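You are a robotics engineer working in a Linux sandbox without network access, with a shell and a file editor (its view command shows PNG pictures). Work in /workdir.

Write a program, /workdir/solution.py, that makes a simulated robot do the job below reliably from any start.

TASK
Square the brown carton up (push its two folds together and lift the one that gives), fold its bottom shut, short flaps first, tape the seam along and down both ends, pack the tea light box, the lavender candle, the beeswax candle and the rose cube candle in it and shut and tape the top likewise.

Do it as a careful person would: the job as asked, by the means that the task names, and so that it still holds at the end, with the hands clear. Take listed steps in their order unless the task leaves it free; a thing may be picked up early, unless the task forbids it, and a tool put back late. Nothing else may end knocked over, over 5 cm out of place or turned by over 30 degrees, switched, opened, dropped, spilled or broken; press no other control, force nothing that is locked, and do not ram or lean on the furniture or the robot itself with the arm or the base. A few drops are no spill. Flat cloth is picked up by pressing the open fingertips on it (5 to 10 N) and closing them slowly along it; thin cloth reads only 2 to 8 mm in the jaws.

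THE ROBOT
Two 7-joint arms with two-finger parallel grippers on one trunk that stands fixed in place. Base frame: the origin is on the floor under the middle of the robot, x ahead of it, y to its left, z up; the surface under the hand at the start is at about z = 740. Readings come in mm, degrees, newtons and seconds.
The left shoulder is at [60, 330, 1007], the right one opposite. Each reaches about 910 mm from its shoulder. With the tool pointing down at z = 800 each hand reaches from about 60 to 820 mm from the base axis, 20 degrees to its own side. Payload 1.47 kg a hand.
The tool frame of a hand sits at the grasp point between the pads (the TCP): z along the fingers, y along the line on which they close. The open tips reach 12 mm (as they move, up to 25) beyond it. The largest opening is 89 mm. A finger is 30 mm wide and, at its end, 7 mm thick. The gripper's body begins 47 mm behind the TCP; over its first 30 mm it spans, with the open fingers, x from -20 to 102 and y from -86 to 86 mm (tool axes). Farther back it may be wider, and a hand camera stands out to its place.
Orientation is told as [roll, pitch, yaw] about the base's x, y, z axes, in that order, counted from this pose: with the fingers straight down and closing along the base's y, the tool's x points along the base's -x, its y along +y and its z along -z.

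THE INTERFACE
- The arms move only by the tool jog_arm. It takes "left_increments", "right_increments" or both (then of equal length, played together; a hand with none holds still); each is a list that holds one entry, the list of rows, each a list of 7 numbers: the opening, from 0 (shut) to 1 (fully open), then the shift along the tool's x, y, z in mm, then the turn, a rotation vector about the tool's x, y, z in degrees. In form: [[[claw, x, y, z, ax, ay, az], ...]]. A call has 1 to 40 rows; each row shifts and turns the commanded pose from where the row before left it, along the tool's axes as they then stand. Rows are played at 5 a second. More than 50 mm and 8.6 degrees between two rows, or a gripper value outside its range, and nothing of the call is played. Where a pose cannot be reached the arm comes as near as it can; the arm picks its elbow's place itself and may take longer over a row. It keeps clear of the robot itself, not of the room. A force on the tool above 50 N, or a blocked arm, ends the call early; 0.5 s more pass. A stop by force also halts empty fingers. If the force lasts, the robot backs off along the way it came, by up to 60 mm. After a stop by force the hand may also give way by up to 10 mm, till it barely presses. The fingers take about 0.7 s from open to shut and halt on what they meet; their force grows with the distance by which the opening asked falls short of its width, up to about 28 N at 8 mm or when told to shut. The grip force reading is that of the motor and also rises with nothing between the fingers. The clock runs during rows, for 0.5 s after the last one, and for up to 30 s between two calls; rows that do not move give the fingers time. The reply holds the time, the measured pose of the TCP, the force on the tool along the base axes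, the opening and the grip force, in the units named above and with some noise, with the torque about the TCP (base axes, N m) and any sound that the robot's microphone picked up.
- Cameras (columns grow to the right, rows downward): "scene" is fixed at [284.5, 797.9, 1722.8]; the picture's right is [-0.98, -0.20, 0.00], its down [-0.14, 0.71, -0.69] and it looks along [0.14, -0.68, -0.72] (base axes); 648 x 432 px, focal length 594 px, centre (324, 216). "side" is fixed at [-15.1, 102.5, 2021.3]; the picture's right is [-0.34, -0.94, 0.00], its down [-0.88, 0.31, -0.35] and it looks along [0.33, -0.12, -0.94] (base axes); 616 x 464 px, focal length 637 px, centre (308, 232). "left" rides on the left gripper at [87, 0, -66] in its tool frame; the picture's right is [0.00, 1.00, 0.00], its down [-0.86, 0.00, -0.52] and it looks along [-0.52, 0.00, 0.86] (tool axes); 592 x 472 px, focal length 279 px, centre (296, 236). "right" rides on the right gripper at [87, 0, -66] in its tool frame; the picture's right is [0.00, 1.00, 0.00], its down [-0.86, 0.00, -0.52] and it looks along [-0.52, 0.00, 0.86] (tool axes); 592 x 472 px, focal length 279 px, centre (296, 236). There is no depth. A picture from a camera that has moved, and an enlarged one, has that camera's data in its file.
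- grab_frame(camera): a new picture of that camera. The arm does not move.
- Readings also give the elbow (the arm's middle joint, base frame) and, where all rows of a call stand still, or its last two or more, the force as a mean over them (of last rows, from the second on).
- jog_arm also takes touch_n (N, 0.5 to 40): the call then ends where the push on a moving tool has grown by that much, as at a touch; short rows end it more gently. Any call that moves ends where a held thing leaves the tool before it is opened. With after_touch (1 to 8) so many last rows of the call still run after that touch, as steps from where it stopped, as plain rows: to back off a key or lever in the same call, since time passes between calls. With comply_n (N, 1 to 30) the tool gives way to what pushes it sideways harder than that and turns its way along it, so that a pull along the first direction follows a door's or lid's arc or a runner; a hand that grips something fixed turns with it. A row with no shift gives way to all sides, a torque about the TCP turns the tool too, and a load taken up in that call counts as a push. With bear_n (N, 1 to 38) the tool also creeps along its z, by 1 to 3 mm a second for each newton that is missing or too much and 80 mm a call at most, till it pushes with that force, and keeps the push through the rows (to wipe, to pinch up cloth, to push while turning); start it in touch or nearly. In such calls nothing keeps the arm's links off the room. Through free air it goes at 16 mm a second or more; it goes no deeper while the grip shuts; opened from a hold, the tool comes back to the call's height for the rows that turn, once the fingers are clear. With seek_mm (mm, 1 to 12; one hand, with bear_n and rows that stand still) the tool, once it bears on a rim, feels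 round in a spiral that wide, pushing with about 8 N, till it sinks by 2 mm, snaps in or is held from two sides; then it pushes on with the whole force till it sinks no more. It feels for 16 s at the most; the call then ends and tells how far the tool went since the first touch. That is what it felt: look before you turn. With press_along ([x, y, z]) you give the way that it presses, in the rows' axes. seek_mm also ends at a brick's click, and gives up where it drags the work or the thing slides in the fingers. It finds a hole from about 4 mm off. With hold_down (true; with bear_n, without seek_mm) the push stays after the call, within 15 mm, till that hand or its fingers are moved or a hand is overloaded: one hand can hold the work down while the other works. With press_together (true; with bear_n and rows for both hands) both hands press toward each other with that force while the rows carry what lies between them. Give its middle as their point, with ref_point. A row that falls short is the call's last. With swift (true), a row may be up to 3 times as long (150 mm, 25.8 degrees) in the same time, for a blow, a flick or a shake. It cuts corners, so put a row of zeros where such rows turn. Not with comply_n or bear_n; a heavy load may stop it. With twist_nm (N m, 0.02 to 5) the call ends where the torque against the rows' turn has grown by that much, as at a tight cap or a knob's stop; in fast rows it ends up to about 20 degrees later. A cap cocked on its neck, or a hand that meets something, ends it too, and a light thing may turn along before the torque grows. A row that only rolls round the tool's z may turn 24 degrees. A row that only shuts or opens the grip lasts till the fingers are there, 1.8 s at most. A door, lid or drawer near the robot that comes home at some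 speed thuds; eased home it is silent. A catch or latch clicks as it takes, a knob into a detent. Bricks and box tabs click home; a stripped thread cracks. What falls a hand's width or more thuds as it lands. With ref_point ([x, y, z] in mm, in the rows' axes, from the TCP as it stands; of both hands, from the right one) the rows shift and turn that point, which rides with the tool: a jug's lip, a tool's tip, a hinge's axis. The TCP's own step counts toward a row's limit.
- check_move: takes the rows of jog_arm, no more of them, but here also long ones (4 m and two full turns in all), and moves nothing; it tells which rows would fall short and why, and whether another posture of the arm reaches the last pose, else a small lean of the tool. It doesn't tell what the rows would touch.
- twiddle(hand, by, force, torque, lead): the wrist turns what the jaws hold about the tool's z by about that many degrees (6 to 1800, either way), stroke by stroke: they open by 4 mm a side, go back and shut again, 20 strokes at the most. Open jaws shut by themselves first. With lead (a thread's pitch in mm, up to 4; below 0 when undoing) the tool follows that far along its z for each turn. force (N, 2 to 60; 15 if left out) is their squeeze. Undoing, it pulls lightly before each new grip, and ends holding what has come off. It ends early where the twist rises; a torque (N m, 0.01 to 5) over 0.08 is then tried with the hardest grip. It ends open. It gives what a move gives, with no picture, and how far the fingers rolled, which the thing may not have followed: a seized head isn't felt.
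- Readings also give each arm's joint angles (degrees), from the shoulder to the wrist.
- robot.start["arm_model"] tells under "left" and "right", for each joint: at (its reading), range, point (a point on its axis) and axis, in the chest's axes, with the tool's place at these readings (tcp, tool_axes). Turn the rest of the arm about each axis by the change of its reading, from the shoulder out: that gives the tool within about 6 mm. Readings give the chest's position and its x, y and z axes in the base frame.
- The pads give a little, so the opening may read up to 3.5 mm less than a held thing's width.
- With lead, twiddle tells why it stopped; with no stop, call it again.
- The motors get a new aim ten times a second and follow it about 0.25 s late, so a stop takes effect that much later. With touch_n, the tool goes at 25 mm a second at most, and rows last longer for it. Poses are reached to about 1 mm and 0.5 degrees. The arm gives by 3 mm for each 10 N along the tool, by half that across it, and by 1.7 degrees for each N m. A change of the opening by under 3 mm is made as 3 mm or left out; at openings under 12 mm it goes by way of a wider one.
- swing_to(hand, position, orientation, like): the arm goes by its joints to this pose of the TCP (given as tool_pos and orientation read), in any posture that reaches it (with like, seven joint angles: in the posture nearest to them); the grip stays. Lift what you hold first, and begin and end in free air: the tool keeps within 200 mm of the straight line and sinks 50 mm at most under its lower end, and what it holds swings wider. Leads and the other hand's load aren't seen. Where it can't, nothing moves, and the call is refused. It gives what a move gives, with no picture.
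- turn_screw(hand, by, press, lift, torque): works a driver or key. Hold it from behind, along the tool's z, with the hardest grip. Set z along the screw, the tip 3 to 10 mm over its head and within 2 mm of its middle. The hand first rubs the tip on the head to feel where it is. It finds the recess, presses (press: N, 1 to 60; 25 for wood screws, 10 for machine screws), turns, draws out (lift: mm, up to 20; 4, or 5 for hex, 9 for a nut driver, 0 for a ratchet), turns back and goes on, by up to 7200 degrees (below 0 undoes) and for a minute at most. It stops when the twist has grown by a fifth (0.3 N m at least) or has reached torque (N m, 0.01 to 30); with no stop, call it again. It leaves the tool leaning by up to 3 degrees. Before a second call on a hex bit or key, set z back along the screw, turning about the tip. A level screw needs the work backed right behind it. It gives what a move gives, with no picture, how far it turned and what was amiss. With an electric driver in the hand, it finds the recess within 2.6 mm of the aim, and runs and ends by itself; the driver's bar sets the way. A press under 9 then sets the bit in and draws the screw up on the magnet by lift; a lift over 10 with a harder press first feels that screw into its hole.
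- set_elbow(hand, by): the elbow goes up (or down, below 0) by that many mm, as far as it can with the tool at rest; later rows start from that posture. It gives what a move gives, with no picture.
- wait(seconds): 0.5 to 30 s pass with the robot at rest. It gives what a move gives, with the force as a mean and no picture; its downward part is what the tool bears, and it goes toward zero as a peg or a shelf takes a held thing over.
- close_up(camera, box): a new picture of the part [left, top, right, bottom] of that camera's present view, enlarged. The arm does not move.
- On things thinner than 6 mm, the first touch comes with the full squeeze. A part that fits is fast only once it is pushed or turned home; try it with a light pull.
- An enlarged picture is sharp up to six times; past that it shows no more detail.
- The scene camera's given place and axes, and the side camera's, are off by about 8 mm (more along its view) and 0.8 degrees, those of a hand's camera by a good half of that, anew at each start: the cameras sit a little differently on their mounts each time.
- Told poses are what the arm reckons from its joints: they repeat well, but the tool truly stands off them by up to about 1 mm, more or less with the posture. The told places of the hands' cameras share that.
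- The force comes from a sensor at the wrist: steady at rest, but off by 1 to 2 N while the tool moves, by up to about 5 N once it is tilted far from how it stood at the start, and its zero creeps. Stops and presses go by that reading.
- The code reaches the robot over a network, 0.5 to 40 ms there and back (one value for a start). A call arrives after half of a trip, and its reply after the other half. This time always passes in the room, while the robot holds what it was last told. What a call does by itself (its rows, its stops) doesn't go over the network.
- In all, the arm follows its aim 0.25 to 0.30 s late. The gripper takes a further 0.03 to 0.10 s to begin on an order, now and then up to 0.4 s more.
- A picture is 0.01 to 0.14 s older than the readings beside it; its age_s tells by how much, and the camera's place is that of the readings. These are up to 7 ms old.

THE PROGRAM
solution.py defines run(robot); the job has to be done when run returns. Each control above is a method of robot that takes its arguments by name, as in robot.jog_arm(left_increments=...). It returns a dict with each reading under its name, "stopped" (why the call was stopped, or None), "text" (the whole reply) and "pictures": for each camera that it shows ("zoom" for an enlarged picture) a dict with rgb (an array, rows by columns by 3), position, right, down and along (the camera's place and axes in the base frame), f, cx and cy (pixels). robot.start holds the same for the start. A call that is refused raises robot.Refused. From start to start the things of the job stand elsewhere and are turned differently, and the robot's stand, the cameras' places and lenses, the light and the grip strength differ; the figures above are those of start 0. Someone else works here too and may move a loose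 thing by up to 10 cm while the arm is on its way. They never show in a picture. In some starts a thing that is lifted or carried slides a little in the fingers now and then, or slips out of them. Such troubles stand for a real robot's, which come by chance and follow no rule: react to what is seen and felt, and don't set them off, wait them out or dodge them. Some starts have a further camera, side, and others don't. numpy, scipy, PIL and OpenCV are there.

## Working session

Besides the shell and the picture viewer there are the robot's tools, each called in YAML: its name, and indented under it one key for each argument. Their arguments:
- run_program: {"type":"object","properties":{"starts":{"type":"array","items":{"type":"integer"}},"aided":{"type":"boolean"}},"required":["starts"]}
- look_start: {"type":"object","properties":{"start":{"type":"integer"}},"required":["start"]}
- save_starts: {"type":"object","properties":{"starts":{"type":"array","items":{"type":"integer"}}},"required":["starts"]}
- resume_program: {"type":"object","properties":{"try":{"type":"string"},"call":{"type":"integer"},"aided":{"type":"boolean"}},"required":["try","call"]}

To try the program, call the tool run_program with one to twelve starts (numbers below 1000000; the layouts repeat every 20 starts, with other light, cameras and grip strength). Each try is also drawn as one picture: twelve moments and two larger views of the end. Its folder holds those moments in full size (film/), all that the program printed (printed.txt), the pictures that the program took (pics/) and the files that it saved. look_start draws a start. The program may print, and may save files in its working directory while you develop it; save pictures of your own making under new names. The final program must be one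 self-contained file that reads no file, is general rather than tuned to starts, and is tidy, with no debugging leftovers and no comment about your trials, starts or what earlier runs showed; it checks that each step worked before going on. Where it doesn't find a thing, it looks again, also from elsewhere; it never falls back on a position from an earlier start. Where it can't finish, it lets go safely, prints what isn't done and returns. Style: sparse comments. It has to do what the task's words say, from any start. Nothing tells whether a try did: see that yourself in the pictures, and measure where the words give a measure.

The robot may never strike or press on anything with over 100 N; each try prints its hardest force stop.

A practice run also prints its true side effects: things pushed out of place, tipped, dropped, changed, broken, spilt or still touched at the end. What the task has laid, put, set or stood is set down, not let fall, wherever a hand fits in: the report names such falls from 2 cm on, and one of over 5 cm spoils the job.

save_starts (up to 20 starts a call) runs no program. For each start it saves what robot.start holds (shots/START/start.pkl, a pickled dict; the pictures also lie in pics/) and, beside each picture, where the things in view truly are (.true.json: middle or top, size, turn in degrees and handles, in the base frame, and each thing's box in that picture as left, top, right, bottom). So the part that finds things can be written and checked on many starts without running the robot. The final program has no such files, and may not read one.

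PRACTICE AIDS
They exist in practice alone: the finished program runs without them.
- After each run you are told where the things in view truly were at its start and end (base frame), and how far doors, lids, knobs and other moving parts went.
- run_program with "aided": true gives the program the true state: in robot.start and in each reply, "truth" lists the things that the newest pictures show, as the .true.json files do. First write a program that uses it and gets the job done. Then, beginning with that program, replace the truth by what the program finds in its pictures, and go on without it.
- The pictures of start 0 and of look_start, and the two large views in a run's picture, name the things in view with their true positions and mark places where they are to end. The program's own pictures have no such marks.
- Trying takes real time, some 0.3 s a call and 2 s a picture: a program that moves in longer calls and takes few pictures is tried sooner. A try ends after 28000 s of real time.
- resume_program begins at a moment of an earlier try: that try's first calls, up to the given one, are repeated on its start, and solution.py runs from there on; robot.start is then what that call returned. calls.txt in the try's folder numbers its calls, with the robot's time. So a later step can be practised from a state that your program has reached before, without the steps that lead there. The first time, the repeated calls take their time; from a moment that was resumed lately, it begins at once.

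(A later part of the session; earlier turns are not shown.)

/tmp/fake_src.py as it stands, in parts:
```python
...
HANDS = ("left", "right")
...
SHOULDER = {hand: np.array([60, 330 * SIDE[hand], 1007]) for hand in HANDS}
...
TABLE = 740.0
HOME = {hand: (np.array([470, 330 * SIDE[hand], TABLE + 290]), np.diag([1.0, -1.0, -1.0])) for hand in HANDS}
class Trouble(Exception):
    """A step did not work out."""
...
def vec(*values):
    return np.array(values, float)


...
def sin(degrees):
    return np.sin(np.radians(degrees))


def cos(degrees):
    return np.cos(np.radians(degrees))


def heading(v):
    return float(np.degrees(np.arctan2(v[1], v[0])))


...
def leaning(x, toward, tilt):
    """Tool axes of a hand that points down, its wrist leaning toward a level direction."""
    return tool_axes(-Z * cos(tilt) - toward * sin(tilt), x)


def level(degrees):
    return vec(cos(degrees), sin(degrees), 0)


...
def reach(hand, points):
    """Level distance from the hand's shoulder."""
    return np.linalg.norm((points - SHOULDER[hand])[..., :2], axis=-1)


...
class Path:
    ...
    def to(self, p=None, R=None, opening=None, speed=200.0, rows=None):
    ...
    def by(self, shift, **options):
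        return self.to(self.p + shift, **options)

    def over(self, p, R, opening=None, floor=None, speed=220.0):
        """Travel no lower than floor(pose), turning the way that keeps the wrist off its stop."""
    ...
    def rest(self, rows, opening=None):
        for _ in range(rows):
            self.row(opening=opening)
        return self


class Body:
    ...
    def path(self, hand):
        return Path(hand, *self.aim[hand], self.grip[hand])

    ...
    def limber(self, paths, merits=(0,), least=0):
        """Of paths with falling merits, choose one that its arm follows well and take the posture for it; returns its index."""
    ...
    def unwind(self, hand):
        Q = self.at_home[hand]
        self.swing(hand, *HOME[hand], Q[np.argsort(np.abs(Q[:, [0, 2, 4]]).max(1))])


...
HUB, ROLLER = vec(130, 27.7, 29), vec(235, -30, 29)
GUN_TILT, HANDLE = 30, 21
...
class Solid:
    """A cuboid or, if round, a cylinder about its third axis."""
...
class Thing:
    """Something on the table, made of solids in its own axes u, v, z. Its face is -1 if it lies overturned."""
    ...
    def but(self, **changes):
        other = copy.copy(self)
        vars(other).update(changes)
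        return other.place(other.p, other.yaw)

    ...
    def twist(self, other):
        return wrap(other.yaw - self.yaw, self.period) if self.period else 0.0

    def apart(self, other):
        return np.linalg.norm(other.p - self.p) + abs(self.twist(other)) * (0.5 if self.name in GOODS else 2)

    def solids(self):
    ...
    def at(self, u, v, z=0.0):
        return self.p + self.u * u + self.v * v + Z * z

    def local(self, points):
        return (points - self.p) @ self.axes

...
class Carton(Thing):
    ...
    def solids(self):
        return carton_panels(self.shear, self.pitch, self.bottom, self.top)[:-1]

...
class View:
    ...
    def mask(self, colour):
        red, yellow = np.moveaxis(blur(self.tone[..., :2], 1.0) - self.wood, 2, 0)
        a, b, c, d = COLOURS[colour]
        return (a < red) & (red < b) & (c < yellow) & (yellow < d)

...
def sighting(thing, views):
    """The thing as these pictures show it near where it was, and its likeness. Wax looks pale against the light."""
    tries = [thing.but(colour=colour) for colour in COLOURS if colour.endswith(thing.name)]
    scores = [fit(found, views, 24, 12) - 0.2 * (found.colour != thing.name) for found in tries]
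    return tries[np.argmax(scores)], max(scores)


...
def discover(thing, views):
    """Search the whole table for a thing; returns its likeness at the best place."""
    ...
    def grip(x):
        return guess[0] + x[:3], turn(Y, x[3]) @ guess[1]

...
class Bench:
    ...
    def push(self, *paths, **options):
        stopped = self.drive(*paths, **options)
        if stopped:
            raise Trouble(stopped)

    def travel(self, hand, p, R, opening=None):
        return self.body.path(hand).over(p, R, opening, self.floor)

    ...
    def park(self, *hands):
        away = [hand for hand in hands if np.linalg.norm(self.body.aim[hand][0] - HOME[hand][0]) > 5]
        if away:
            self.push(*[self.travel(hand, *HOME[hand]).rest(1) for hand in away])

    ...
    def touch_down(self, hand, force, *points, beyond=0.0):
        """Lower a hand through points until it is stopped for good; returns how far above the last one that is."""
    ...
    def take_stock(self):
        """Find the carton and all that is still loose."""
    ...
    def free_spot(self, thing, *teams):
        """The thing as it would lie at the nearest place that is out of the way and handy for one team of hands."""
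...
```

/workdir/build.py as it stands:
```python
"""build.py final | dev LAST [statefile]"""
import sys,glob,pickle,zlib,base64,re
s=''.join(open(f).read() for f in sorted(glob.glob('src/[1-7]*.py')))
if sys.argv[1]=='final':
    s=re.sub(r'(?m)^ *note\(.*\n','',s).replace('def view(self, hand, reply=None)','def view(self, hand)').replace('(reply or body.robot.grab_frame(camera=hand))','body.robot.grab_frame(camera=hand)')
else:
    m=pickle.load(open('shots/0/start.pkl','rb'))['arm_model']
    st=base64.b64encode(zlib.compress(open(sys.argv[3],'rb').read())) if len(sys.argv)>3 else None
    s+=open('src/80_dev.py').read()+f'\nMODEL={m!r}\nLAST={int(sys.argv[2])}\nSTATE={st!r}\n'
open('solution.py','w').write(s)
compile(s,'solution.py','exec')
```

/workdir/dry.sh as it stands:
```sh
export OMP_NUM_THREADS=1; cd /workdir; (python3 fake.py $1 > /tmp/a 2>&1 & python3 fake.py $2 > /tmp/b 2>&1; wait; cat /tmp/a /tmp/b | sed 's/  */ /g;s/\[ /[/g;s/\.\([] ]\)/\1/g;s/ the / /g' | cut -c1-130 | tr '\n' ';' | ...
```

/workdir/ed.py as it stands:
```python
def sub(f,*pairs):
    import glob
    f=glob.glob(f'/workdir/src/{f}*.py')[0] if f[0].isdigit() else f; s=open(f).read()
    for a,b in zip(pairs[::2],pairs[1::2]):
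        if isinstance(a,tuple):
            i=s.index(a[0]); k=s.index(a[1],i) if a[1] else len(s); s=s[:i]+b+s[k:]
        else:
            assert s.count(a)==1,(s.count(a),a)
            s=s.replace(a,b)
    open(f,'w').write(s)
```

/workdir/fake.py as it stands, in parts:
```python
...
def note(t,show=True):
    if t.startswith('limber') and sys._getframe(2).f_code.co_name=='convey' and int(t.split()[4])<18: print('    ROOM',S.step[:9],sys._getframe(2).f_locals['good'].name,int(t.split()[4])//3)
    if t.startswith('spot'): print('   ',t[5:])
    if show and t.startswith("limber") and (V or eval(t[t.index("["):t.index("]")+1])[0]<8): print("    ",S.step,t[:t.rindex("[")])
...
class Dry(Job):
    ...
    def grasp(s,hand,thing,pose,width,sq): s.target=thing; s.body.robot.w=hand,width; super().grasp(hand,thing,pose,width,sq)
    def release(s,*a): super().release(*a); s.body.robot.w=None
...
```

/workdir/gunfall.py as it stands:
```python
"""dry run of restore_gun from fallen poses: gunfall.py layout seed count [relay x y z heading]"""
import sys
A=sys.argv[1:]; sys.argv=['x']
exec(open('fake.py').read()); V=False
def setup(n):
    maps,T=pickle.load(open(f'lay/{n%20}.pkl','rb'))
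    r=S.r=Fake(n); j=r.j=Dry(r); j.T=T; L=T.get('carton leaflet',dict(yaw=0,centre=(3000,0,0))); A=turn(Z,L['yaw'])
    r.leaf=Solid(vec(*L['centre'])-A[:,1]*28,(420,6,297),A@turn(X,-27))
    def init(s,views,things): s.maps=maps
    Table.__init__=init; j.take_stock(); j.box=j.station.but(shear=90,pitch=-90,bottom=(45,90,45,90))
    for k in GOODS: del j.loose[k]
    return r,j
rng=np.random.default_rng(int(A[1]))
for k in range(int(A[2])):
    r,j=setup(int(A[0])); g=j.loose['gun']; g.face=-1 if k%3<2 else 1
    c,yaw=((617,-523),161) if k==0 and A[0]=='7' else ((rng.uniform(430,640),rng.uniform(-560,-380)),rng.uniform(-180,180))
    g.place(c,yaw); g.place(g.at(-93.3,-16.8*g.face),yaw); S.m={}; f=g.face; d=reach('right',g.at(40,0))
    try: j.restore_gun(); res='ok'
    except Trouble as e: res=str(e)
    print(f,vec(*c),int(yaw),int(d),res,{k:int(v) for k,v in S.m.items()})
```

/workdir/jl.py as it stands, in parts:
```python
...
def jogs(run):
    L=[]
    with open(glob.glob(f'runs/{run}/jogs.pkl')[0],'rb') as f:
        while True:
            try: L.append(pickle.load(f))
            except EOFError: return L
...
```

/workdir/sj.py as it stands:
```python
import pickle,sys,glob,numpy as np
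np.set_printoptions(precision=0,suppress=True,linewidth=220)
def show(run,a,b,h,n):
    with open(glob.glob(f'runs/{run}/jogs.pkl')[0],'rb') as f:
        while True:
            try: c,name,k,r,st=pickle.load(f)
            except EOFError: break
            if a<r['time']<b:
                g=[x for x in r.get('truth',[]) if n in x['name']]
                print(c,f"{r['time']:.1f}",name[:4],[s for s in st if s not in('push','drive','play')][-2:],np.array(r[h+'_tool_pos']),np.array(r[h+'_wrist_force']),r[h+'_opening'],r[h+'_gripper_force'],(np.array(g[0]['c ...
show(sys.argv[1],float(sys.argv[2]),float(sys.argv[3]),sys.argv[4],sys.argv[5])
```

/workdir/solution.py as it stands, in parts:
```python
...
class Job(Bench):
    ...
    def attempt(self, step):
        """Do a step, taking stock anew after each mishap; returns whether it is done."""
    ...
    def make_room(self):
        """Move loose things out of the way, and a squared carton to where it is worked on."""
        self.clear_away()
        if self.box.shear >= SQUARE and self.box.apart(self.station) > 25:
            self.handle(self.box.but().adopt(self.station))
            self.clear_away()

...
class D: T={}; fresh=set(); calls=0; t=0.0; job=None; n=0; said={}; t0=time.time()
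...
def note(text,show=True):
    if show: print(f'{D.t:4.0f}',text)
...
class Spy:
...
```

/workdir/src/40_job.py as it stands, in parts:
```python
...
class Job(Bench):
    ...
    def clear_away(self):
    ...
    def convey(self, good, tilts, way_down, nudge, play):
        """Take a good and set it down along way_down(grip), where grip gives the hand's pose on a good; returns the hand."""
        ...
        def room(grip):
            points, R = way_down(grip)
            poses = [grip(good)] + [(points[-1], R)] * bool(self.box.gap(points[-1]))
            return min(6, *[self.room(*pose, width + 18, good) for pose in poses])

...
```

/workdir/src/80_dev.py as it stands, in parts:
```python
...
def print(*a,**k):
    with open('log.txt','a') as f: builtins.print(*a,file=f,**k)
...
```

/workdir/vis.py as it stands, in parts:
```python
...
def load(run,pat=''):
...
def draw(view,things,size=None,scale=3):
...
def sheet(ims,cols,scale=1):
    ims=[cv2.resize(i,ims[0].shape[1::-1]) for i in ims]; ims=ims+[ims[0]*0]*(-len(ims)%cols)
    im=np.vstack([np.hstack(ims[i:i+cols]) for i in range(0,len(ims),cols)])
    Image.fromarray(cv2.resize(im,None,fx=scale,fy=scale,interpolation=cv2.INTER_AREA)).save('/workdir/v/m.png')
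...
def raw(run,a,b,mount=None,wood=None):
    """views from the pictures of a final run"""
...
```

```bash
cd /workdir; cut -c1-150 runs/064_start2007/log.txt | grep -v "found \(tea\|rose\|lav\|bees\|carton\)" | head -34
```

```text
 383 found gun [24.8 49.5] err [-10.7 -33.3] -0.2 stale tilt 179
 393 #### 4 tape the bottom (call 189, real 29)
 409 see gun 0.73 2 err [ -9.6 -32.9] 0.0 tilt 179
 425 glide [ 51.9 -14.2 -56.5 107.6 -11.7  74.3  -3.3] [-71.3 -62.9  80.2 136.4 132.7 133.3  65.7] 17
 427 !!JUMP carton 122 [427.0, -141.0, 856.0]->[385.0, -26.0, 857.0] yaw -71.0->-88.0 fresh=True call 203 dist [503, 369, 503, 325] ['attempt', 'make_
 455 !!JUMP carton 27 [385.0, -26.0, 856.0]->[409.0, -14.0, 856.0] yaw -88.0->-97.0 fresh=True call 216 dist [294, 205, 296, 205] ['clear_away', 'rest
 487 gun grip [38.5  1.1 26.8] 28.1 0.28 1.00 162
 487    true grip resid [0.3 1.4 1.1] [array([0. , 1.1, 3. ])]
 494 touch True 3.1 [-0.1 -0.4  0.7]
 496 touch True 3.1 [-0.5 -0.4  1.4]
 501 gun down err [0.7 0.7] -0.5
 509 see gun 0.90 3 err [ 0.3 -1.5] 0.0
 521 glide [ 66.1 -50.7 -59.  118.5 -49.9  64.2  16.7] [  81.6  -75.4  -55.   130.2  -74.5   47.3 -147. ] 21
 531 gun grip [46.9  0.1 30.2] 30.2 0.29 1.00 176
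 531    true grip resid [-0.6  0.6  0.7] [array([-0.7, -0.2,  2.3])]
 535 see carton 0.28 55 err [ -1.5 -92.2] 7.5
 557 gun grip [46.7  0.8 29.1] 30.9 0.15 1.00 171
 557    true grip resid [-0.4  1.2 -0.4] [array([-0.9,  0.9,  0.2])]
 567 gun down err [ 0.3 -1.5] 0.0
Trouble: the carton is not where it was
 587 found gun [82.9] err [-0.4 -1.5] 0.0 stale
 587 spot lavender [455. 107.] -> [ 670. -240.] 0 204
 605 !!JUMP lavender 16 [454.0, 107.0, 760.0]->[455.0, 123.0, 760.0] yaw -94.0->-97.0 fresh=True call 303 dist [411, 514, 411, 126] ['shift_good', 'co
 605 !!JUMP carton 42 [409.0, -14.0, 856.0]->[419.0, 21.0, 877.0] yaw -97.0->-87.0 fresh=True call 303 dist [468, 366, 468, 141] ['shift_good', 'conve
 605 see lavender -0.00 42 err [  8.2 -57.4] 0.0
Trouble: the lavender is not where it was
 613 !!JUMP carton 35 [419.0, 21.0, 877.0]->[428.0, -5.0, 856.0] yaw -87.0->-85.0 fresh=True call 308 dist [347, 102, 347, 386] ['run', 'attempt', 'ta
 628 found gun [82.5] err [-0.7 -1.7] 0.0 stale
 628 spot lavender [455. 123.] -> [670. 140.] 0 210
 646 !!JUMP carton 28 [428.0, -5.0, 856.0]->[435.0, 18.0, 871.0] yaw -85.0->-81.0 fresh=True call 326 dist [379, 371, 135, 371] ['shift_good', 'convey
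 646 see lavender -0.00 42 err [ 10.5 -52. ] 0.0
Trouble: the lavender is not where it was
 653 !!JUMP carton 21 [435.0, 18.0, 871.0]->[434.0, 3.0, 856.0] yaw -81.0->-82.0 fresh=True call 331 dist [108, 384, 352, 384] ['run', 'attempt', 'tak
 670 found gun [83.5] err [-0.4 -1.5] 0.0 stale
```

```bash
cd /workdir && cut -c1-130 runs/064_start2007/log.txt | grep -v "found \|true grip" | sed -n 31,42p; ls runs/064_start2007/film; python3 sj.py 064_start2007 410 447 right "tape gun" | sed 's/array//;s/  */ /g' | cut -c1-150; python3 - <<'E'
import pickle
last={}
with open('runs/064_start2007/jogs.pkl','rb') as f:
    while True:
        try: c,name,k,r,st=pickle.load(f)
        except EOFError: break
        for t in r.get('truth',[]):
            if 'sponge' in t['name'] or 'cream' in t['name']:
                key=t['name']
                if last.get(key)!=t['centre']: print(c,int(r['time']),key,t['centre']); last[key]=t['centre']
E
```

```text
 708 down lavender 0.3 56.7
 713 see lavender 0.94 1 err [-0.4 -1.1] 0.0
 724 see carton 0.79 34 err [ 1.1 -2.8] -0.5
Trouble: the carton is not where it was
 765 see carton 0.80 1 err [ 1.2 -3.6] -0.2
 778 squeeze -3.1 5.7 C[445, -28, 856] y-77 t90 Bw=90 Lw=90 Rw=90 
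 783 carried 6.1 C[423, -149, 868] y-70 t90 Bw=90 Lw=90 Rw=90 
 790 see carton 0.81 2 err [ 0.4 -0.5] 0.5
 803 see gun 0.90 1 err [-0.  -1.1] 0.0
 815 glide [ 66.1 -51.1 -59.1 118.3 -50.   64.2  16.6] [  82.5  -77.3  -54.9  129.7  -74.1   48.7 -149.1] 21
 826 gun grip [48.1  0.2 29.7] 29.6 0.30 1.00 176
 830 see carton 0.90 1 err [-0.  -0.1] 0.5
00_362s.png
01_409s.png
02_432s.png
03_479s.png
04_535s.png
05_564s.png
06_639s.png
07_680s.png
08_759s.png
09_843s.png
10_888s.png
11_964s.png
197 410.9 jog_ ['take_gun', 'grasp'] [ 670. -559. 821.] [ 1. -1. 0.] 49.6 0.1 (([ 617., -523., 770.]), 161.0, 179) 
198 411.9 wait ['grasp', 'touch_down'] [ 670. -559. 821.] [ 0. -1. 0.] 49.6 0.1 (([ 617., -523., 770.]), 161.0, 179) 
199 414.2 jog_ ['grasp', 'touch_down'] [ 670. -559. 781.] [ 1. -0. 0.] 49.6 0.0 (([ 617., -523., 770.]), 161.0, 179) 
200 416.2 jog_ ['take_gun', 'grasp'] [ 670. -559. 782.] [ 1. -0. 0.] 22.0 27.8 (([ 617., -523., 770.]), 161.0, 179) 
201 418.1 jog_ ['take_gun', 'grasp'] [ 670. -559. 853.] [ 0. -1. -3.] 22.0 27.8 (([ 623., -525., 798.]), 161.0, 167) 
202 425.1 jog_ ['clear_away', 'restore_gun'] [ 520. -420. 1079.] [ 0. -0. -4.] 22.0 28.0 (([ 531., -437., 987.]), 2.0, 118) 
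203 426.7 swin ['restore_gun', 'turn_gun'] [ 406. -248. 1163.] [ 1. -1. -5.] 22.0 28.8 (([ 403., -211., 1075.]), 51.0, 101) 
204 427.8 wait ['restore_gun', 'turn_gun'] [ 406. -248. 1162.] [ 1. -1. -5.] 22.0 27.5 (([ 403., -210., 1075.]), 51.0, 101) 
205 429.4 swin ['restore_gun', 'turn_gun'] [ 283. -76. 1226.] [ 2. -1. -5.] 22.0 28.1 (([ 260., -16., 1157.]), 76.0, 79) 
206 430.4 wait ['restore_gun', 'turn_gun'] [ 283. -76. 1227.] [ 1. -1. -5.] 22.0 27.4 (([ 260., -15., 1158.]), 76.0, 79) 
207 431.9 swin ['restore_gun', 'turn_gun'] [ 250. 64. 1173.] [ 2. -1. -5.] 22.0 28.1 (([ 237., 107., 1102.]), 42.0, 88) 
208 433.0 wait ['restore_gun', 'turn_gun'] [ 250. 64. 1173.] [ 2. -1. -5.] 22.0 27.4 (([ 237., 107., 1102.]), 41.0, 89) 
209 434.4 swin ['restore_gun', 'turn_gun'] [ 345. 88. 1047.] [ 2. -1. -5.] 22.0 28.0 (([312., 127., 987.]), 110.0, 82) 
210 435.4 wait ['restore_gun', 'turn_gun'] [ 345. 88. 1047.] [ 2. -1. -5.] 22.0 27.7 (([312., 128., 988.]), 111.0, 82) 
211 439.1 jog_ ['restore_gun', 'turn_gun'] [ 344. 88. 1047.] [ 2. -1. -5.] 22.0 27.9 (([311., 127., 988.]), 111.0, 82) 
212 440.2 wait ['turn_gun', 'touch_down'] [ 344. 88. 1047.] [ 2. -1. -5.] 22.0 28.2 (([311., 127., 988.]), 111.0, 82) 
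213 443.3 jog_ ['turn_gun', 'touch_down'] [ 344. 88. 1047.] [ 2. -0. -5.] 22.0 27.7 (([311., 127., 988.]), 111.0, 82) 
214 445.2 jog_ ['turn_gun', 'pass_gun'] [ 345. 88. 1047.] [ 5. 0. -6.] 22.0 28.1 (([312., 127., 988.]), 112.0, 82) 
195 409 brown wax sponge [617.0, -578.0, 747.0]
195 409 yellow wax sponge [460.0, -565.0, 747.0]
195 409 wax cream layer [460.0, -641.0, 745.0]
201 418 yellow wax sponge [460.0, -566.0, 747.0]
202 425 brown wax sponge [621.0, -553.0, 747.0]
202 425 yellow wax sponge [448.0, -627.0, 747.0]
230 485 wax cream layer [438.0, -683.0, 745.0]
```

```bash
cd /workdir && cp src/40_job.py old/40_job_handover.py && cp src_v5/40_job.py src/40_job.py && python3 - <<'E'
from ed import sub
sub('20','GUN_TILT, HANDLE = 30, 21\n','GUN_TILT, NOSE = 30, 247\n')
sub('30','if other is not thing], 0)','if other.name != thing.name], 0)')
sub('40',
'''    def clear_away(self):
''','''    def clear_away(self):
        if self.gun_askew():
            self.restore_gun()
''',
'''    def gun_pose(self, along, rise, lean):''','''    def gun_askew(self):
        gun = self.loose["gun"]
        return gun.face < 0 or abs(gun.twist(self.gun_place)) > 30 or gun.apart(self.gun_place) > 250

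    def restore_gun(self):
        """Hang a fallen gun from the fingertips, in which it swivels, stand it on its nose and lay it down as it was."""
        body, gun, place = self.body, self.loose["gun"], self.free_spot(self.gun_place, ["right"])
        tilts, shallow = (0, -10, -20, 20), 13

        def hold(tilt, thing):
            return thing.at(-8, 0, 29 + shallow), leaning(thing.u, -thing.u, tilt)

        def floor(p, R):
            return self.floor(p, R, [(*-R[2] * 215, 45)])

        def hoist(path):
            top = gun.at(170, 0, 290)
            top -= level(heading(top - SHOULDER["right"])) * (reach("right", top) - np.clip(reach("right", top), 330, 520))
            path.to(top, hold(0, gun)[1], speed=70)
            return path.over(place.at(NOSE, 0, 310), leaning(place.u * gun.face, -place.u, 35), floor=floor, speed=100)

        def lay(path):
            top = path.by(-place.u * 20, speed=25).p
            radius = top[2] - TABLE - shallow
            for angle in range(5, 81, 5):
                path.to(top - radius * (place.u * sin(angle) + Z * (1 - cos(angle))),
                        leaning(place.u * gun.face, -place.u, np.interp(angle, [20, 80], [35, 0])), speed=50)
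            return path

        self.park(*HANDS)
        body.unwind("left")
        holds = [hold(tilt, gun) for tilt in tilts]
        errands = (lay(hoist(self.travel("right", p + Z * 90, R).to(p).by(Z * 70)).by(-Z * 40)) for p, R in holds)
        tilt = tilts[body.limber((path.over(*HOME["right"], floor=self.floor) for path in errands), [0] * len(tilts))]
        self.grasp("right", gun, functools.partial(hold, tilt), 21, 21)
        self.push(hoist(body.path("right")).rest(5))
        if not -25 < self.touch_down("right", 2, place.at(NOSE, 0, 268), beyond=30) < 25:
            raise Trouble("the tape gun does not stand on its nose")
        self.push(lay(body.path("right")).rest(1))
        self.touch_down("right", 3, vec(*body.aim["right"][0][:2], holds[0][0][2]), beyond=7)
        self.release("right", 50)
        self.take_stock()
        if self.gun_askew():
            raise Trouble("the tape gun does not lie as it did")

    def gun_pose(self, along, rise, lean):''')
E
sed -i "s/    try: j.restore_gun(); res='ok'/    j.gun_askew=lambda: False; j.take_stock=lambda: j.retire('right'); td=j.touch_down; j.touch_down=lambda h,f,*p,beyond=0: td(h,f,*p)\n    try: j.restore_gun(); res='ok'/" gunfall.py
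export OMP_NUM_THREADS=1; (python3 gunfall.py 7 1 9 > /tmp/a 2>&1 & python3 gunfall.py 1 4 9 > /tmp/b 2>&1; wait; cat /tmp/a /tmp/b | grep -v "gun \[" | sed "s/  */ /g;s/'thing': [0-9]*, 'arms': [0-9]*, 'left': [0-9]*, //" | cut -c1-170); python3 build.py dev 4 lay/slip2007.pkl
```

```text
-1 [ 617. -523.] 161 643 ok {'leaf': 2228, 'right': 19, 'box': 87}
-1 [ 537. -389.] -128 524 ok {'leaf': 2254, 'right': 24, 'box': 50}
1 [ 629. -504.] -27 539 ok {'leaf': 2254, 'right': 20, 'box': 87}
-1 [ 604. -486.] 17 512 ok {'leaf': 2254, 'right': 21, 'box': 87}
-1 [ 436. -424.] 13 332 ok {'leaf': 2254, 'right': 20, 'box': 87}
1 [ 499. -418.] -70 408 ok {'leaf': 2254, 'right': 21, 'box': 32}
-1 [ 525. -536.] -34 460 ok {'leaf': 2254, 'right': 22, 'box': 87}
-1 [ 473. -513.] 90 461 ok {'leaf': 2254, 'right': 20, 'box': 87}
1 [ 489. -473.] 173 501 ok {'leaf': 2254, 'right': 20, 'box': 80}
-1 [ 628. -468.] 171 639 ok {'leaf': -30, 'right': 18, 'box': 66}
-1 [ 447. -451.] -44 367 ok {'leaf': 127, 'right': 14, 'box': 42}
 limber right [2] 1 0 
1 [ 598. -529.] 133 629 ok {'leaf': 29, 'right': 2, 'box': 61}
-1 [ 544. -398.] -8 436 ok {'leaf': 123, 'right': 23, 'box': 27}
-1 [ 520. -418.] 174 523 ok {'leaf': 7, 'right': 20, 'box': 67}
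1 [ 508. -386.] 154 506 ok {'leaf': 2, 'right': 13, 'box': 45}
-1 [ 467. -450.] 73 411 ok {'leaf': 127, 'right': 19, 'box': 69}
-1 [ 628. -440.] -131 621 ok {'leaf': -30, 'right': 24, 'box': 64}
1 [ 535. -471.] 0 449 ok {'leaf': 127, 'right': 21, 'box': 69}
```

resume_program:
  try: "062_start2007"
  call: 172
  aided: true

```text
start 2007: the program ran to its end; ended at 671 s after 144 calls; force stops 0; side effects: none; picture: runs/065_start2007/film.png
truly, at the start (base frame, mm): brown carton middle [519.0, -118.0, 742.0], turned -94.0 degrees; tea light box middle [626.0, 74.0, 758.0], turned 121.0 degrees; brown carton inside top [475.0, -115.0, 808.0], turned -94.0 degrees; lavender candle middle [454.0, 106.0, 760.0], turned -95.0 degrees; beeswax candle middle [763.0, 72.0, 757.0], turned -5.0 degrees; rose cube candle middle [744.0, -42.0, 758.0], turned -69.0 degrees; brown carton back bottom flap middle [426.0, -241.0, 750.0], turned to 0.0 degrees (shut 90.0, open 0.0); brown carton right bottom flap middle [427.0, -271.0, 744.0], turned to -0.0 degrees (shut 90.0, open 0.0); brown carton back wall middle [509.0, -248.0, 750.0], turned to 178.0 degrees (shut 90.0, open 0.0); brown carton front bottom flap middle [436.0, -112.0, 742.0], turned to 0.0 degrees (shut 90.0, open 0.0); brown carton left bottom flap middle [442.0, -82.0, 748.0], turned to 0.0 degrees (shut 90.0, open 0.0); brown carton right wall middle [507.0, -278.0, 744.0], turned to 2.0 degrees (shut 90.0, open 0.0); brown carton left wall middle [522.0, -88.0, 748.0], turned to 2.0 degrees (shut 90.0, open 0.0); brown carton back top flap middle [593.0, -254.0, 750.0], turned to 0.0 degrees (shut 90.0, open 0.0); brown carton right top flap middle [587.0, -284.0,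 744.0], turned to -0.0 degrees (shut 90.0, open 0.0); brown carton front top flap middle [603.0, -125.0, 742.0], turned to 0.0 degrees (shut 90.0, open 0.0)
truly, at the end (base frame, mm): brown carton middle [427.0, -141.0, 856.0], turned -71.0 degrees; tea light box middle [626.0, 74.0, 758.0], turned 121.0 degrees; brown carton inside top [490.0, -119.0, 901.0], turned -71.0 degrees; lavender candle middle [454.0, 106.0, 760.0], turned -95.0 degrees; beeswax candle middle [763.0, 72.0, 757.0], turned -5.0 degrees; rose cube candle middle [744.0, -42.0, 758.0], turned -69.0 degrees; brown carton right bottom flap middle [512.0, -181.0, 903.0], turned to 90.2 degrees (shut 90.0, open 0.0); brown carton right wall middle [522.0, -213.0, 856.0], turned to 87.8 degrees (shut 90.0, open 0.0); brown carton front bottom flap middle [452.0, -132.0, 927.0], turned to 52.7 degrees (shut 90.0, open 0.0); brown carton back bottom flap middle [530.0, -110.0, 927.0], turned to 52.7 degrees (shut 90.0, open 0.0); brown carton right top flap middle [522.0, -212.0, 777.0], turned to 0.6 degrees (shut 90.0, open 0.0); brown carton left bottom flap middle [469.0, -61.0, 903.0], turned to 90.9 degrees (shut 90.0, open 0.0); brown carton back wall middle [555.0, -102.0, 856.0], turned to 92.2 degrees (shut 90.0, open 0.0); brown carton front top flap middle [427.0, -141.0, 773.0], turned to 0.3 degrees (shut 90.0, open 0.0); red tape gun middle [617.0, -523.0, 770.0], turned 161.0 degrees; brown carton left wall middle [459.0, -29.0, 856.0], turned to 87.8 degrees (shut 90.0, open 0.0)
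truly, parts that move: brown carton back bottom flap turns from 90 (shut) to 0 (open) degrees: 0 at the start, 0 to 52.7 on the way, 52.7 at the end; brown carton right bottom flap turns from 90 (shut) to 0 (open) degrees: -0 at the start, -0 to 90.2 on the way, 90.2 at the end; brown carton back wall turns from 90 (shut) to 0 (open) degrees: 178 at the start, 92.2 to 178 on the way, 92.2 at the end; brown carton front bottom flap turns from 90 (shut) to 0 (open) degrees: 0 at the start, 0 to 52.7 on the way, 52.7 at the end; brown carton left bottom flap turns from 90 (shut) to 0 (open) degrees: 0 at the start, 0 to 90.9 on the way, 90.9 at the end; brown carton right wall turns from 90 (shut) to 0 (open) degrees: 2 at the start, 2 to 87.8 on the way, 87.8 at the end; brown carton left wall turns from 90 (shut) to 0 (open) degrees: 2 at the start, 2 to 87.8 on the way, 87.8 at the end; brown carton back top flap turns from 90 (shut) to 0 (open) degrees: 0 at the start, 0 to 1.4 on the way, 1.4 at the end
GAVE UP tape the bottom
```

```bash
cd /workdir; cut -c1-130 runs/065_start2007/log.txt | grep -v "found \(tea\|rose\|lav\|bees\|carton\)\|true grip\|  lay" | head -22;  python3 sj.py 065_start2007 412 455 right "tape gun" | sed 's/array//;s/  */ /g' | cut -c1-150
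```

```text
 383 found gun [12.5 52.2] err [-10.9 -33.2] -0.2 stale tilt 179
 392 #### 4 tape the bottom (call 189, real 29)
 392 spot gun [ 494. -462.] -> [ 490. -460.] 0 2
 410 see gun 0.60 19 err [  7.  -38.9] -0.2 tilt 179
Trouble: the gun is not where it was
 434 found gun [52.1] err [-10.9 -33.3] -0.2 stale tilt 179
 434 spot gun [ 494. -462.] -> [ 490. -460.] 0 2
 459 see gun 0.63 21 err [  8.5 -39.4] -0.5 tilt 179
Trouble: the gun is not where it was
 484 found gun [48.] err [-10.5 -33.2] 0.0 stale tilt 179
 484 spot gun [ 494. -462.] -> [ 490. -460.] 0 2
 509 see gun 0.63 21 err [  8.9 -39.3] -0.5 tilt 179
Trouble: the gun is not where it was
 533 found gun [49.3] err [-10.6 -33.3] -0.2 stale tilt 179
 533 spot gun [ 494. -462.] -> [ 490. -460.] 0 2
 558 see gun 0.63 21 err [  8.8 -39.4] -0.5 tilt 179
Trouble: the gun is not where it was
 583 found gun [50.5] err [-10.3 -33.4] 0.0 stale tilt 179
 583 spot gun [ 494. -462.] -> [ 490. -460.] 0 2
 608 see gun 0.65 23 err [ 11.1 -40.3] -0.2 tilt 179
Trouble: the gun is not where it was
 633 found gun [48.2] err [-10.5 -33.6] -0.2 stale tilt 179
198 417.9 jog_ ['take_stock', 'retire'] [ 470. -330. 1030.] [ 0. -0. 0.] 49.6 0.0 (([ 617., -523., 770.]), 161.0, 179) 
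199 420.1 swin ['take_stock', 'retire'] [ 470. -331. 1030.] [ 1. -1. -0.] 49.6 0.1 (([ 617., -523., 770.]), 161.0, 179) 
200 421.1 wait ['take_stock', 'retire'] [ 470. -330. 1030.] [ 1. -1. 0.] 49.6 0.1 (([ 617., -523., 770.]), 161.0, 179) 
201 424.0 jog_ ['survey', 'scan'] [ 540. -284. 1050.] [ 0. -0. 0.] 88.7 0.0 
204 428.4 jog_ ['survey', 'scan'] [ 500. -380. 1050.] [0. 0. 0.] 88.7 0.0 (([ 617., -523., 770.]), 161.0, 179) 
207 431.3 jog_ ['survey', 'scan'] [ 470. -285. 1050.] [ 0. -0. 0.] 88.7 0.1 
210 434.4 jog_ ['survey', 'scan'] [ 430. -284. 1049.] [ 0. -0. -0.] 88.7 0.1 
213 445.9 jog_ ['restore_gun', 'park'] [ 470. -330. 1030.] [ 1. -0. -0.] 88.7 0.0 (([ 617., -523., 770.]), 161.0, 179) 
214 447.0 swin ['clear_away', 'restore_gun'] [ 470. -330. 1030.] [ 0. -0. 0.] 88.7 0.2 (([ 617., -523., 770.]), 161.0, 179) 
215 448.0 wait ['clear_away', 'restore_gun'] [ 470. -330. 1030.] [ 0. -0. 0.] 88.7 0.2 (([ 617., -523., 770.]), 161.0, 179) 
216 451.2 swin ['clear_away', 'restore_gun'] [ 470. -330. 1029.] [ 0. -0. -0.] 88.7 0.1 (([ 617., -523., 770.]), 161.0, 179) 
217 452.2 wait ['clear_away', 'restore_gun'] [ 470. -330. 1030.] [ 0. -0. 0.] 88.7 0.0 (([ 617., -523., 770.]), 161.0, 179) 
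```

```bash
cd /workdir && cat > t.py <<'E'
from vis import *
V=load('065_start2007','grasp')+load('064_start2007','grasp')[:1]+load('063_start2007','grasp')[:3]
g=Thing('gun',(617,-523),161).but(face=-1); g.place(g.at(-93.3,16.8),161)
ims=[]
for v in V:
    f,s=sighting(g,[v]); print(round(s,2),g.local(f.p)[:2],round(g.twist(f),1),end=' | ')
    if len(ims)<2: ims+=[draw(v,[g],scale=1),np.uint8(v.mask('gun')[...,None]*np.ones(3)*255)]
sheet(ims,2)
E
python3 t.py; echo; python3 - <<'E'
from ed import sub
sub('20','''        if self.name != "gun":
            return self.solids()
        hub = Solid(HUB + Z * 23, (75, 75, 3), round=True) if self.face > 0 else Solid((129, -51, 52), (48, 18, 3))
        return [self.solids()[0], hub]
''','''        solids = self.solids()
        if self.face < 0:
            return [Solid((-2, 0, 29), (110, 20, 26)), Solid((129, -51, 52), (48, 18, 3))]
        return [solids[0], Solid(HUB + Z * 23, (75, 75, 3), round=True)] if self.name == "gun" else solids
''','Its face is -1 if it lies overturned.',"An overturned gun's face is -1.")
E
python3 t.py
```

```text
0.63 [-21.2   0.7] -0.2 | 0.63 [-20.8   0.9] -0.5 | 0.59 [-17.6   0.8] -0.2 | 0.6 [-18.    0.7] -0.5 | 0.67 [-24.2   1. ] -0.2 | 0.63 [-21.3   1.1] -0.5 | 0.73 [-1.4  0.7] 0.0 | 0.72 [-1.4  0.7] 0.0 | 0.74 [-6.3  0.2] 0.2 | 0.73 [-1.8  0.6] 0.2 | 
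0.66 [-16.1   0.9] -0.2 | 0.66 [-17.3   0.9] -0.2 | 0.66 [-17.3   0.9] -0.5 | 0.66 [-15.9   0.5] -0.2 | 0.66 [-17.3   0.9] -0.2 | 0.66 [-17.3   0.9] -0.2 | 0.8 [-1.4  0.7] 0.0 | 0.79 [-1.4  0.7] 0.0 | 0.8 [-6.3  0.2] 0.2 | 0.8 [-1.8  0.6] 0.2 | 
```

View /workdir/v/m.png

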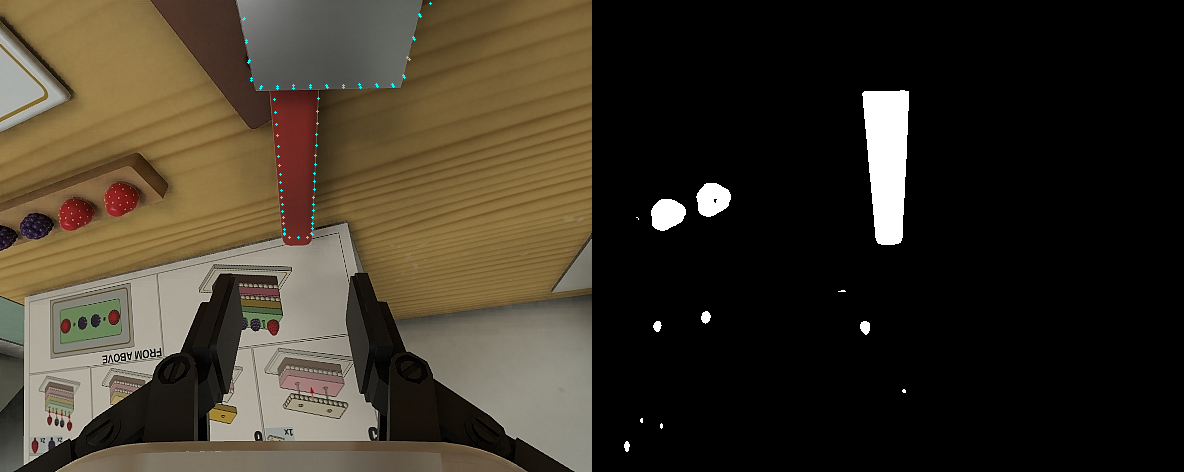

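```bash
cd /workdir && python3 - <<'E'
from ed import sub
sub('20','Solid((-2, 0, 29), (110, 20, 26))','Solid((-13, 0, 29), (102, 20, 26))')
sub('40','thing.at(-8, 0, 29 + shallow)','thing.at(-12, 0, 29 + shallow)','place.at(NOSE, 0, 268)','place.at(NOSE, 0, 272)')
E
python3 t.py; echo; cat > t2.py <<'E'
from vis import *
mount,wood=pickle.load(open('/tmp/mw2007.pkl','rb'))
for a,b in ((9,20),(212,223),(244,255),(307,318)):
    V=raw('062_start2007',a,b,mount,wood); r=[]
    for face in (1,-1):
        g=Thing('gun',(500,-440),0).but(face=face); s=discover(g,V); r.append(f'{face} {s:.2f} {g.at(93.3,16.8*face)[:2]} {g.yaw:.1f}')
    print(a,b,r)
E
python3 t2.py; python3 build.py dev 4 lay/slip2007.pkl
```

```text
0.62 [-0.6  0.9] -0.2 | 0.62 [-0.6  0.9] -0.2 | 0.62 [-0.7  0.9] -0.5 | 0.62 [-0.9  0.4] -0.2 | 0.62 [-0.7  0.9] -0.2 | 0.62 [-1.   0.8] -0.2 | 0.85 [-1.4  0.7] 0.0 | 0.85 [-1.4  0.7] 0.0 | 0.85 [-1.6  0.2] 0.2 | 0.85 [-1.8  0.6] 0.2 | 
9 20 ['1 0.83 [ 586.8 -443.1] 1.5', '-1 0.47 [ 586.6 -476. ] 2.0']
212 223 ['1 0.24 [ 707.9 -580.7] 145.2', '-1 0.58 [ 617.6 -524.4] 161.0']
244 255 ['1 0.24 [ 713.8 -583.5] 145.0', '-1 0.61 [ 617.4 -524.3] 160.8']
307 318 ['1 0.08 [ 549.4 -499. ] -21.5', '-1 0.60 [ 617.5 -524.4] 161.0']
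```

resume_program:
  try: "062_start2007"
  call: 172
  aided: true

```text
start 2007: the program ran to its end; ended at 657 s after 159 calls; force stops 0; side effects: none; picture: runs/066_start2007/film.png
truly, at the start (base frame, mm): brown carton middle [519.0, -118.0, 742.0], turned -94.0 degrees; tea light box middle [626.0, 74.0, 758.0], turned 121.0 degrees; brown carton inside top [475.0, -115.0, 808.0], turned -94.0 degrees; lavender candle middle [454.0, 106.0, 760.0], turned -95.0 degrees; beeswax candle middle [763.0, 72.0, 757.0], turned -5.0 degrees; rose cube candle middle [744.0, -42.0, 758.0], turned -69.0 degrees; brown carton back bottom flap middle [426.0, -241.0, 750.0], turned to 0.0 degrees (shut 90.0, open 0.0); brown carton right bottom flap middle [427.0, -271.0, 744.0], turned to -0.0 degrees (shut 90.0, open 0.0); brown carton back wall middle [509.0, -248.0, 750.0], turned to 178.0 degrees (shut 90.0, open 0.0); brown carton front bottom flap middle [436.0, -112.0, 742.0], turned to 0.0 degrees (shut 90.0, open 0.0); brown carton left bottom flap middle [442.0, -82.0, 748.0], turned to 0.0 degrees (shut 90.0, open 0.0); brown carton right wall middle [507.0, -278.0, 744.0], turned to 2.0 degrees (shut 90.0, open 0.0); brown carton left wall middle [522.0, -88.0, 748.0], turned to 2.0 degrees (shut 90.0, open 0.0); brown carton back top flap middle [593.0, -254.0, 750.0], turned to 0.0 degrees (shut 90.0, open 0.0); brown carton right top flap middle [587.0, -284.0, 744.0], turned to -0.0 degrees (shut 90.0, open 0.0); brown carton front top flap middle [603.0, -125.0, 742.0], turned to 0.0 degrees (shut 90.0, open 0.0)
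truly, at the end (base frame, mm): brown carton middle [428.0, -142.0, 856.0], turned -71.0 degrees; tea light box middle [626.0, 74.0, 758.0], turned 121.0 degrees; brown carton inside top [491.0, -120.0, 901.0], turned -71.0 degrees; lavender candle middle [454.0, 106.0, 760.0], turned -95.0 degrees; beeswax candle middle [763.0, 72.0, 757.0], turned -5.0 degrees; rose cube candle middle [744.0, -42.0, 758.0], turned -69.0 degrees; brown carton right bottom flap middle [514.0, -182.0, 903.0], turned to 90.5 degrees (shut 90.0, open 0.0); brown carton right wall middle [524.0, -214.0, 856.0], turned to 87.5 degrees (shut 90.0, open 0.0); brown carton front bottom flap middle [459.0, -131.0, 907.0], turned to 90.4 degrees (shut 90.0, open 0.0); brown carton back bottom flap middle [525.0, -114.0, 907.0], turned to 90.4 degrees (shut 90.0, open 0.0); brown carton right top flap middle [524.0, -213.0, 777.0], turned to 0.6 degrees (shut 90.0, open 0.0); brown carton left bottom flap middle [470.0, -63.0, 903.0], turned to 90.9 degrees (shut 90.0, open 0.0); brown carton back wall middle [556.0, -103.0, 856.0], turned to 92.5 degrees (shut 90.0, open 0.0); red tape gun middle [554.0, -440.0, 769.0], turned 1.0 degrees; brown carton front top flap middle [429.0, -142.0, 773.0], turned to 1.0 degrees (shut 90.0, open 0.0); brown carton left wall middle [460.0, -31.0, 856.0], turned to 87.5 degrees (shut 90.0, open 0.0)
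truly, parts that move: brown carton back bottom flap turns from 90 (shut) to 0 (open) degrees: 0 at the start, 0 to 90.4 on the way, 90.4 at the end; brown carton right bottom flap turns from 90 (shut) to 0 (open) degrees: -0 at the start, -0 to 90.6 on the way, 90.5 at the end; brown carton back wall turns from 90 (shut) to 0 (open) degrees: 178 at the start, 92.2 to 178 on the way, 92.5 at the end; brown carton front bottom flap turns from 90 (shut) to 0 (open) degrees: 0 at the start, 0 to 90.4 on the way, 90.4 at the end; brown carton left bottom flap turns from 90 (shut) to 0 (open) degrees: 0 at the start, 0 to 90.9 on the way, 90.9 at the end; brown carton right wall turns from 90 (shut) to 0 (open) degrees: 2 at the start, 2 to 87.8 on the way, 87.5 at the end; brown carton left wall turns from 90 (shut) to 0 (open) degrees: 2 at the start, 2 to 87.8 on the way, 87.5 at the end; brown carton back top flap turns from 90 (shut) to 0 (open) degrees: 0 at the start, 0 to 1.4 on the way, 1.4 at the end
```

```bash
cd /workdir; cut -c1-130 runs/066_start2007/log.txt | grep -v "found \(tea\|rose\|lav\|bees\|carton\)\|true grip\|  lay" | head -20;  python3 sj.py 066_start2007 414 455 right "tape gun" | sed 's/array//;s/  */ /g' | cut -c1-150 | head -14
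```

```text
 383 found gun [10.2 64.5] err [-10.6 -33.4] -0.2 stale tilt 179
 391 #### 4 tape the bottom (call 189, real 23)
 391 spot gun [ 494. -462.] -> [ 490. -460.] 0 2
 409 see gun 0.62 1 err [-10.6 -32.6] -0.2 tilt 179
 432 touch True 14.7 [-0.1 -0.4  0.8]
 434 touch True 14.7 [-0.2 -0.6  1.3]
 449 touch True 9.3 [-1.1  0.5  2.6]
 451 touch True 9.0 [-0.5  0.3 -0.3]
 478 found gun [42.6 76.9] err [-0.6 -1.3] -0.2 stale
 499 see gun 0.91 1 err [-0.2 -0.9] 0.0
 512 glide [ 65.3 -50.6 -58.1 119.3 -50.3  64.1  18.5] [  81.6  -75.4  -54.9  130.2  -74.5   47.3 -146.9] 21
 522 gun grip [48.  -0.  29.2] 29.2 0.27 1.00 177
 526 see carton 0.91 1 err [ 0.3 -2. ] 0.0
 540 held [ 2.8  0.8 -2.5] C[428, -140, 856] y-71 t90 Bb=90 Bw=92 Fb=90 Lb=91 Lw=88 Rb=90 Rw=88 
 543 gun grip [47.8  0.3 29.4] 29.4 0.30 1.00 176
 565 STOP jog_arm stopped in row 7 (left hand): the held thing left the tool; the commanded pose is now the measured one
 589 gun grip [47.5  0.4 30. ] 27.6 0.25 1.00 169
 608   cut [104.1 -44.4  42.1] ['snap']
 636 gun grip [46.9  0.7 29.4] 30.3 0.18 1.00 172
 646 gun down err [-0.2 -0.9] 0.0
200 416.0 jog_ ['restore_gun', 'grasp'] [ 711. -574. 782.] [ 1. -0. 1.] 22.0 28.3 (([ 617., -523., 770.]), 161.0, 179) 
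201 417.9 jog_ ['restore_gun', 'grasp'] [ 712. -575. 852.] [ 1. -0. -3.] 22.0 28.1 (([ 620., -524., 809.]), 161.0, 163) 
202 426.4 jog_ ['clear_away', 'restore_gun'] [ 736. -453. 1049.] [ 1. 1. -3.] 22.0 28.0 (([ 742., -437., 916.]), -11.0, 87) 
203 427.5 wait ['restore_gun', 'touch_down'] [ 736. -453. 1049.] [ 1. 1. -3.] 22.0 27.7 (([ 742., -437., 916.]), -11.0, 87) 
204 430.7 jog_ ['restore_gun', 'touch_down'] [ 737. -454. 1027.] [ 1. 0. -2.] 22.0 28.2 (([ 743., -438., 893.]), -12.0, 87) 13 (right hand): the force
205 431.7 wait ['restore_gun', 'touch_down'] [ 737. -454. 1027.] [ 1. 0. -3.] 22.0 27.8 (([ 743., -438., 893.]), -12.0, 87) 
206 432.7 jog_ ['restore_gun', 'touch_down'] [ 737. -453. 1027.] [ 1. 0. -2.] 22.0 28.1 (([ 743., -438., 893.]), -13.0, 87) 3 (right hand): the force 
207 433.8 wait ['restore_gun', 'touch_down'] [ 737. -453. 1027.] [ 1. 0. -2.] 22.0 28.6 (([ 743., -438., 893.]), -13.0, 87) 
208 442.3 jog_ ['clear_away', 'restore_gun'] [ 481. -460. 891.] [ 1. -0. 1.] 22.0 27.9 (([ 582., -441., 825.]), 1.0, 24) 
209 445.4 jog_ ['clear_away', 'restore_gun'] [ 449. -460. 801.] [ 1. -0. -0.] 22.0 27.9 (([ 556., -441., 774.]), 1.0, 2) 
210 446.4 wait ['restore_gun', 'touch_down'] [ 449. -460. 801.] [ 1. -0. -1.] 22.0 27.8 (([ 556., -441., 774.]), 1.0, 2) 
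211 447.9 jog_ ['restore_gun', 'touch_down'] [ 448. -461. 791.] [-0. -1. -1.] 22.0 28.1 (([ 555., -441., 769.]), 1.0, 0) 4 (right hand): the force on 
212 448.9 wait ['restore_gun', 'touch_down'] [ 448. -461. 791.] [-0. 0. 2.] 22.0 27.6 (([ 554., -441., 769.]), 1.0, 0) 
213 449.9 jog_ ['restore_gun', 'touch_down'] [ 448. -461. 791.] [ 1. -1. 0.] 22.0 27.5 (([ 554., -441., 769.]), 1.0, 0) 2 (right hand): the force on t
```

```bash
cd /workdir && python3 - <<'E'
from ed import sub
sub('40','merits = {grip: 3 * room(grip) for grip in grips}','merits = {grip: 3 * room(grip) - 8 * (grip.keywords["tilt"] < 0) for grip in grips}',
'self.convey(good, (0, 30), way_down, 0, 0)','self.convey(good, (0, 30, -20), way_down, 0, 0)')
E
sed -i "s/    if t.startswith('spot'): print('   ',t\[5:\])/    if t.startswith('spot') and V: print('   ',t[5:])\n    if t.startswith('down') and sys._getframe(3).f_locals['grip'].keywords['tilt']<0: print('    NEGTILT',t.split()[1])/" fake.py
sh dry.sh "0 1 2 3 4 5 6 7 8 9" "10 11 12 13 14 15 16 17 18 19" | sed 's/ station[^;]*;//;s/ done.*//'
```

```text
== 0;
== 1; ROOM turn its rose -4; 308 turn its bottom up: {'box': -4};
== 2; 644 pack beeswax: {'box': 6};
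== 3; 108 begin: {'box': -3}; square carton up limber right [6] 0 0 ;
== 4;
== 5; ROOM begin tea 3; 53 begin: {'thing': 2}; ROOM pack tea 2; 666 pack tea: {'thing': 2};
== 6; 598 turn it upright: {'thing': 0};
== 7; pack tea limber left [6] 0 18 ;
== 8; 139 square carton up: {'left': -50}; ROOM turn its tea 5; 237 turn its bottom up: {'box': 5};
== 9;
== 10;
== 11; 587 turn it upright: {'thing': 2};
== 12;
== 13;
== 14; ROOM turn its tea 5; 276 turn its bottom up: {'leaf': 9, 'box': 5};
== 15; ROOM turn its rose 3; NEGTILT rose; 352 turn its bottom up: {'leaf': 2};
== 16; 656 pack lavender: {'box': 11}; 726 pack beeswax: {'box': 8}; 765 pack rose: {'box': 9};
== 17; 86 begin: {'box': 7}; 279 turn its bottom up: {'leaf': 6};
== 18;
== 19; 304 turn its bottom up: {'box': 5}; 810 pack rose: {'box': 8};
```

```bash
cd /workdir && python3 - <<'E'
from ed import sub
sub('40','3 * room(grip) - 8 * (grip','3 * room(grip) - 18 * (grip')
E
cat > gt.py <<'E'

def run(robot):
    j=D.job=Job(Spy(robot))
    try:
        j.take_stock(); j.make_room(); g=j.loose['gun']; home=j.gun_place=g.but(); spot=j.free_spot; askew=j.gun_askew
        for yaw,flip in ((180,False),(0,True)):
            odd=home.but(p=home.at(190,33) if yaw else home.at(30,33),yaw=home.yaw+yaw)
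            j.free_spot=lambda *a:odd; j.gun_askew=lambda:False; grasp=j.grasp
            if flip:
                g.face=-1
                def gr(h,t,*a):
                    t.face=1; grasp(h,t,*a); t.face=-1
                j.grasp=gr
            j.restore_gun(); j.free_spot,j.gun_askew,j.grasp=spot,askew,grasp
            t=D.T['red tape gun']; note(f"#### ODD {t['centre']} {t['yaw']} {t['tilt']} face {g.face}")
            j.attempt(lambda:0)
            t=D.T['red tape gun']; note(f"#### BACK {t['centre']} {t['yaw']} {t['tilt']} {g.apart(home):.0f}")
    except Exception as e:
        note(f'CRASH {e!r} {[(f.name,f.lineno) for f in traceback.extract_tb(e.__traceback__)]}')
E
python3 build.py dev 99; cat gt.py >> solution.py
```

```text
(no output)
```

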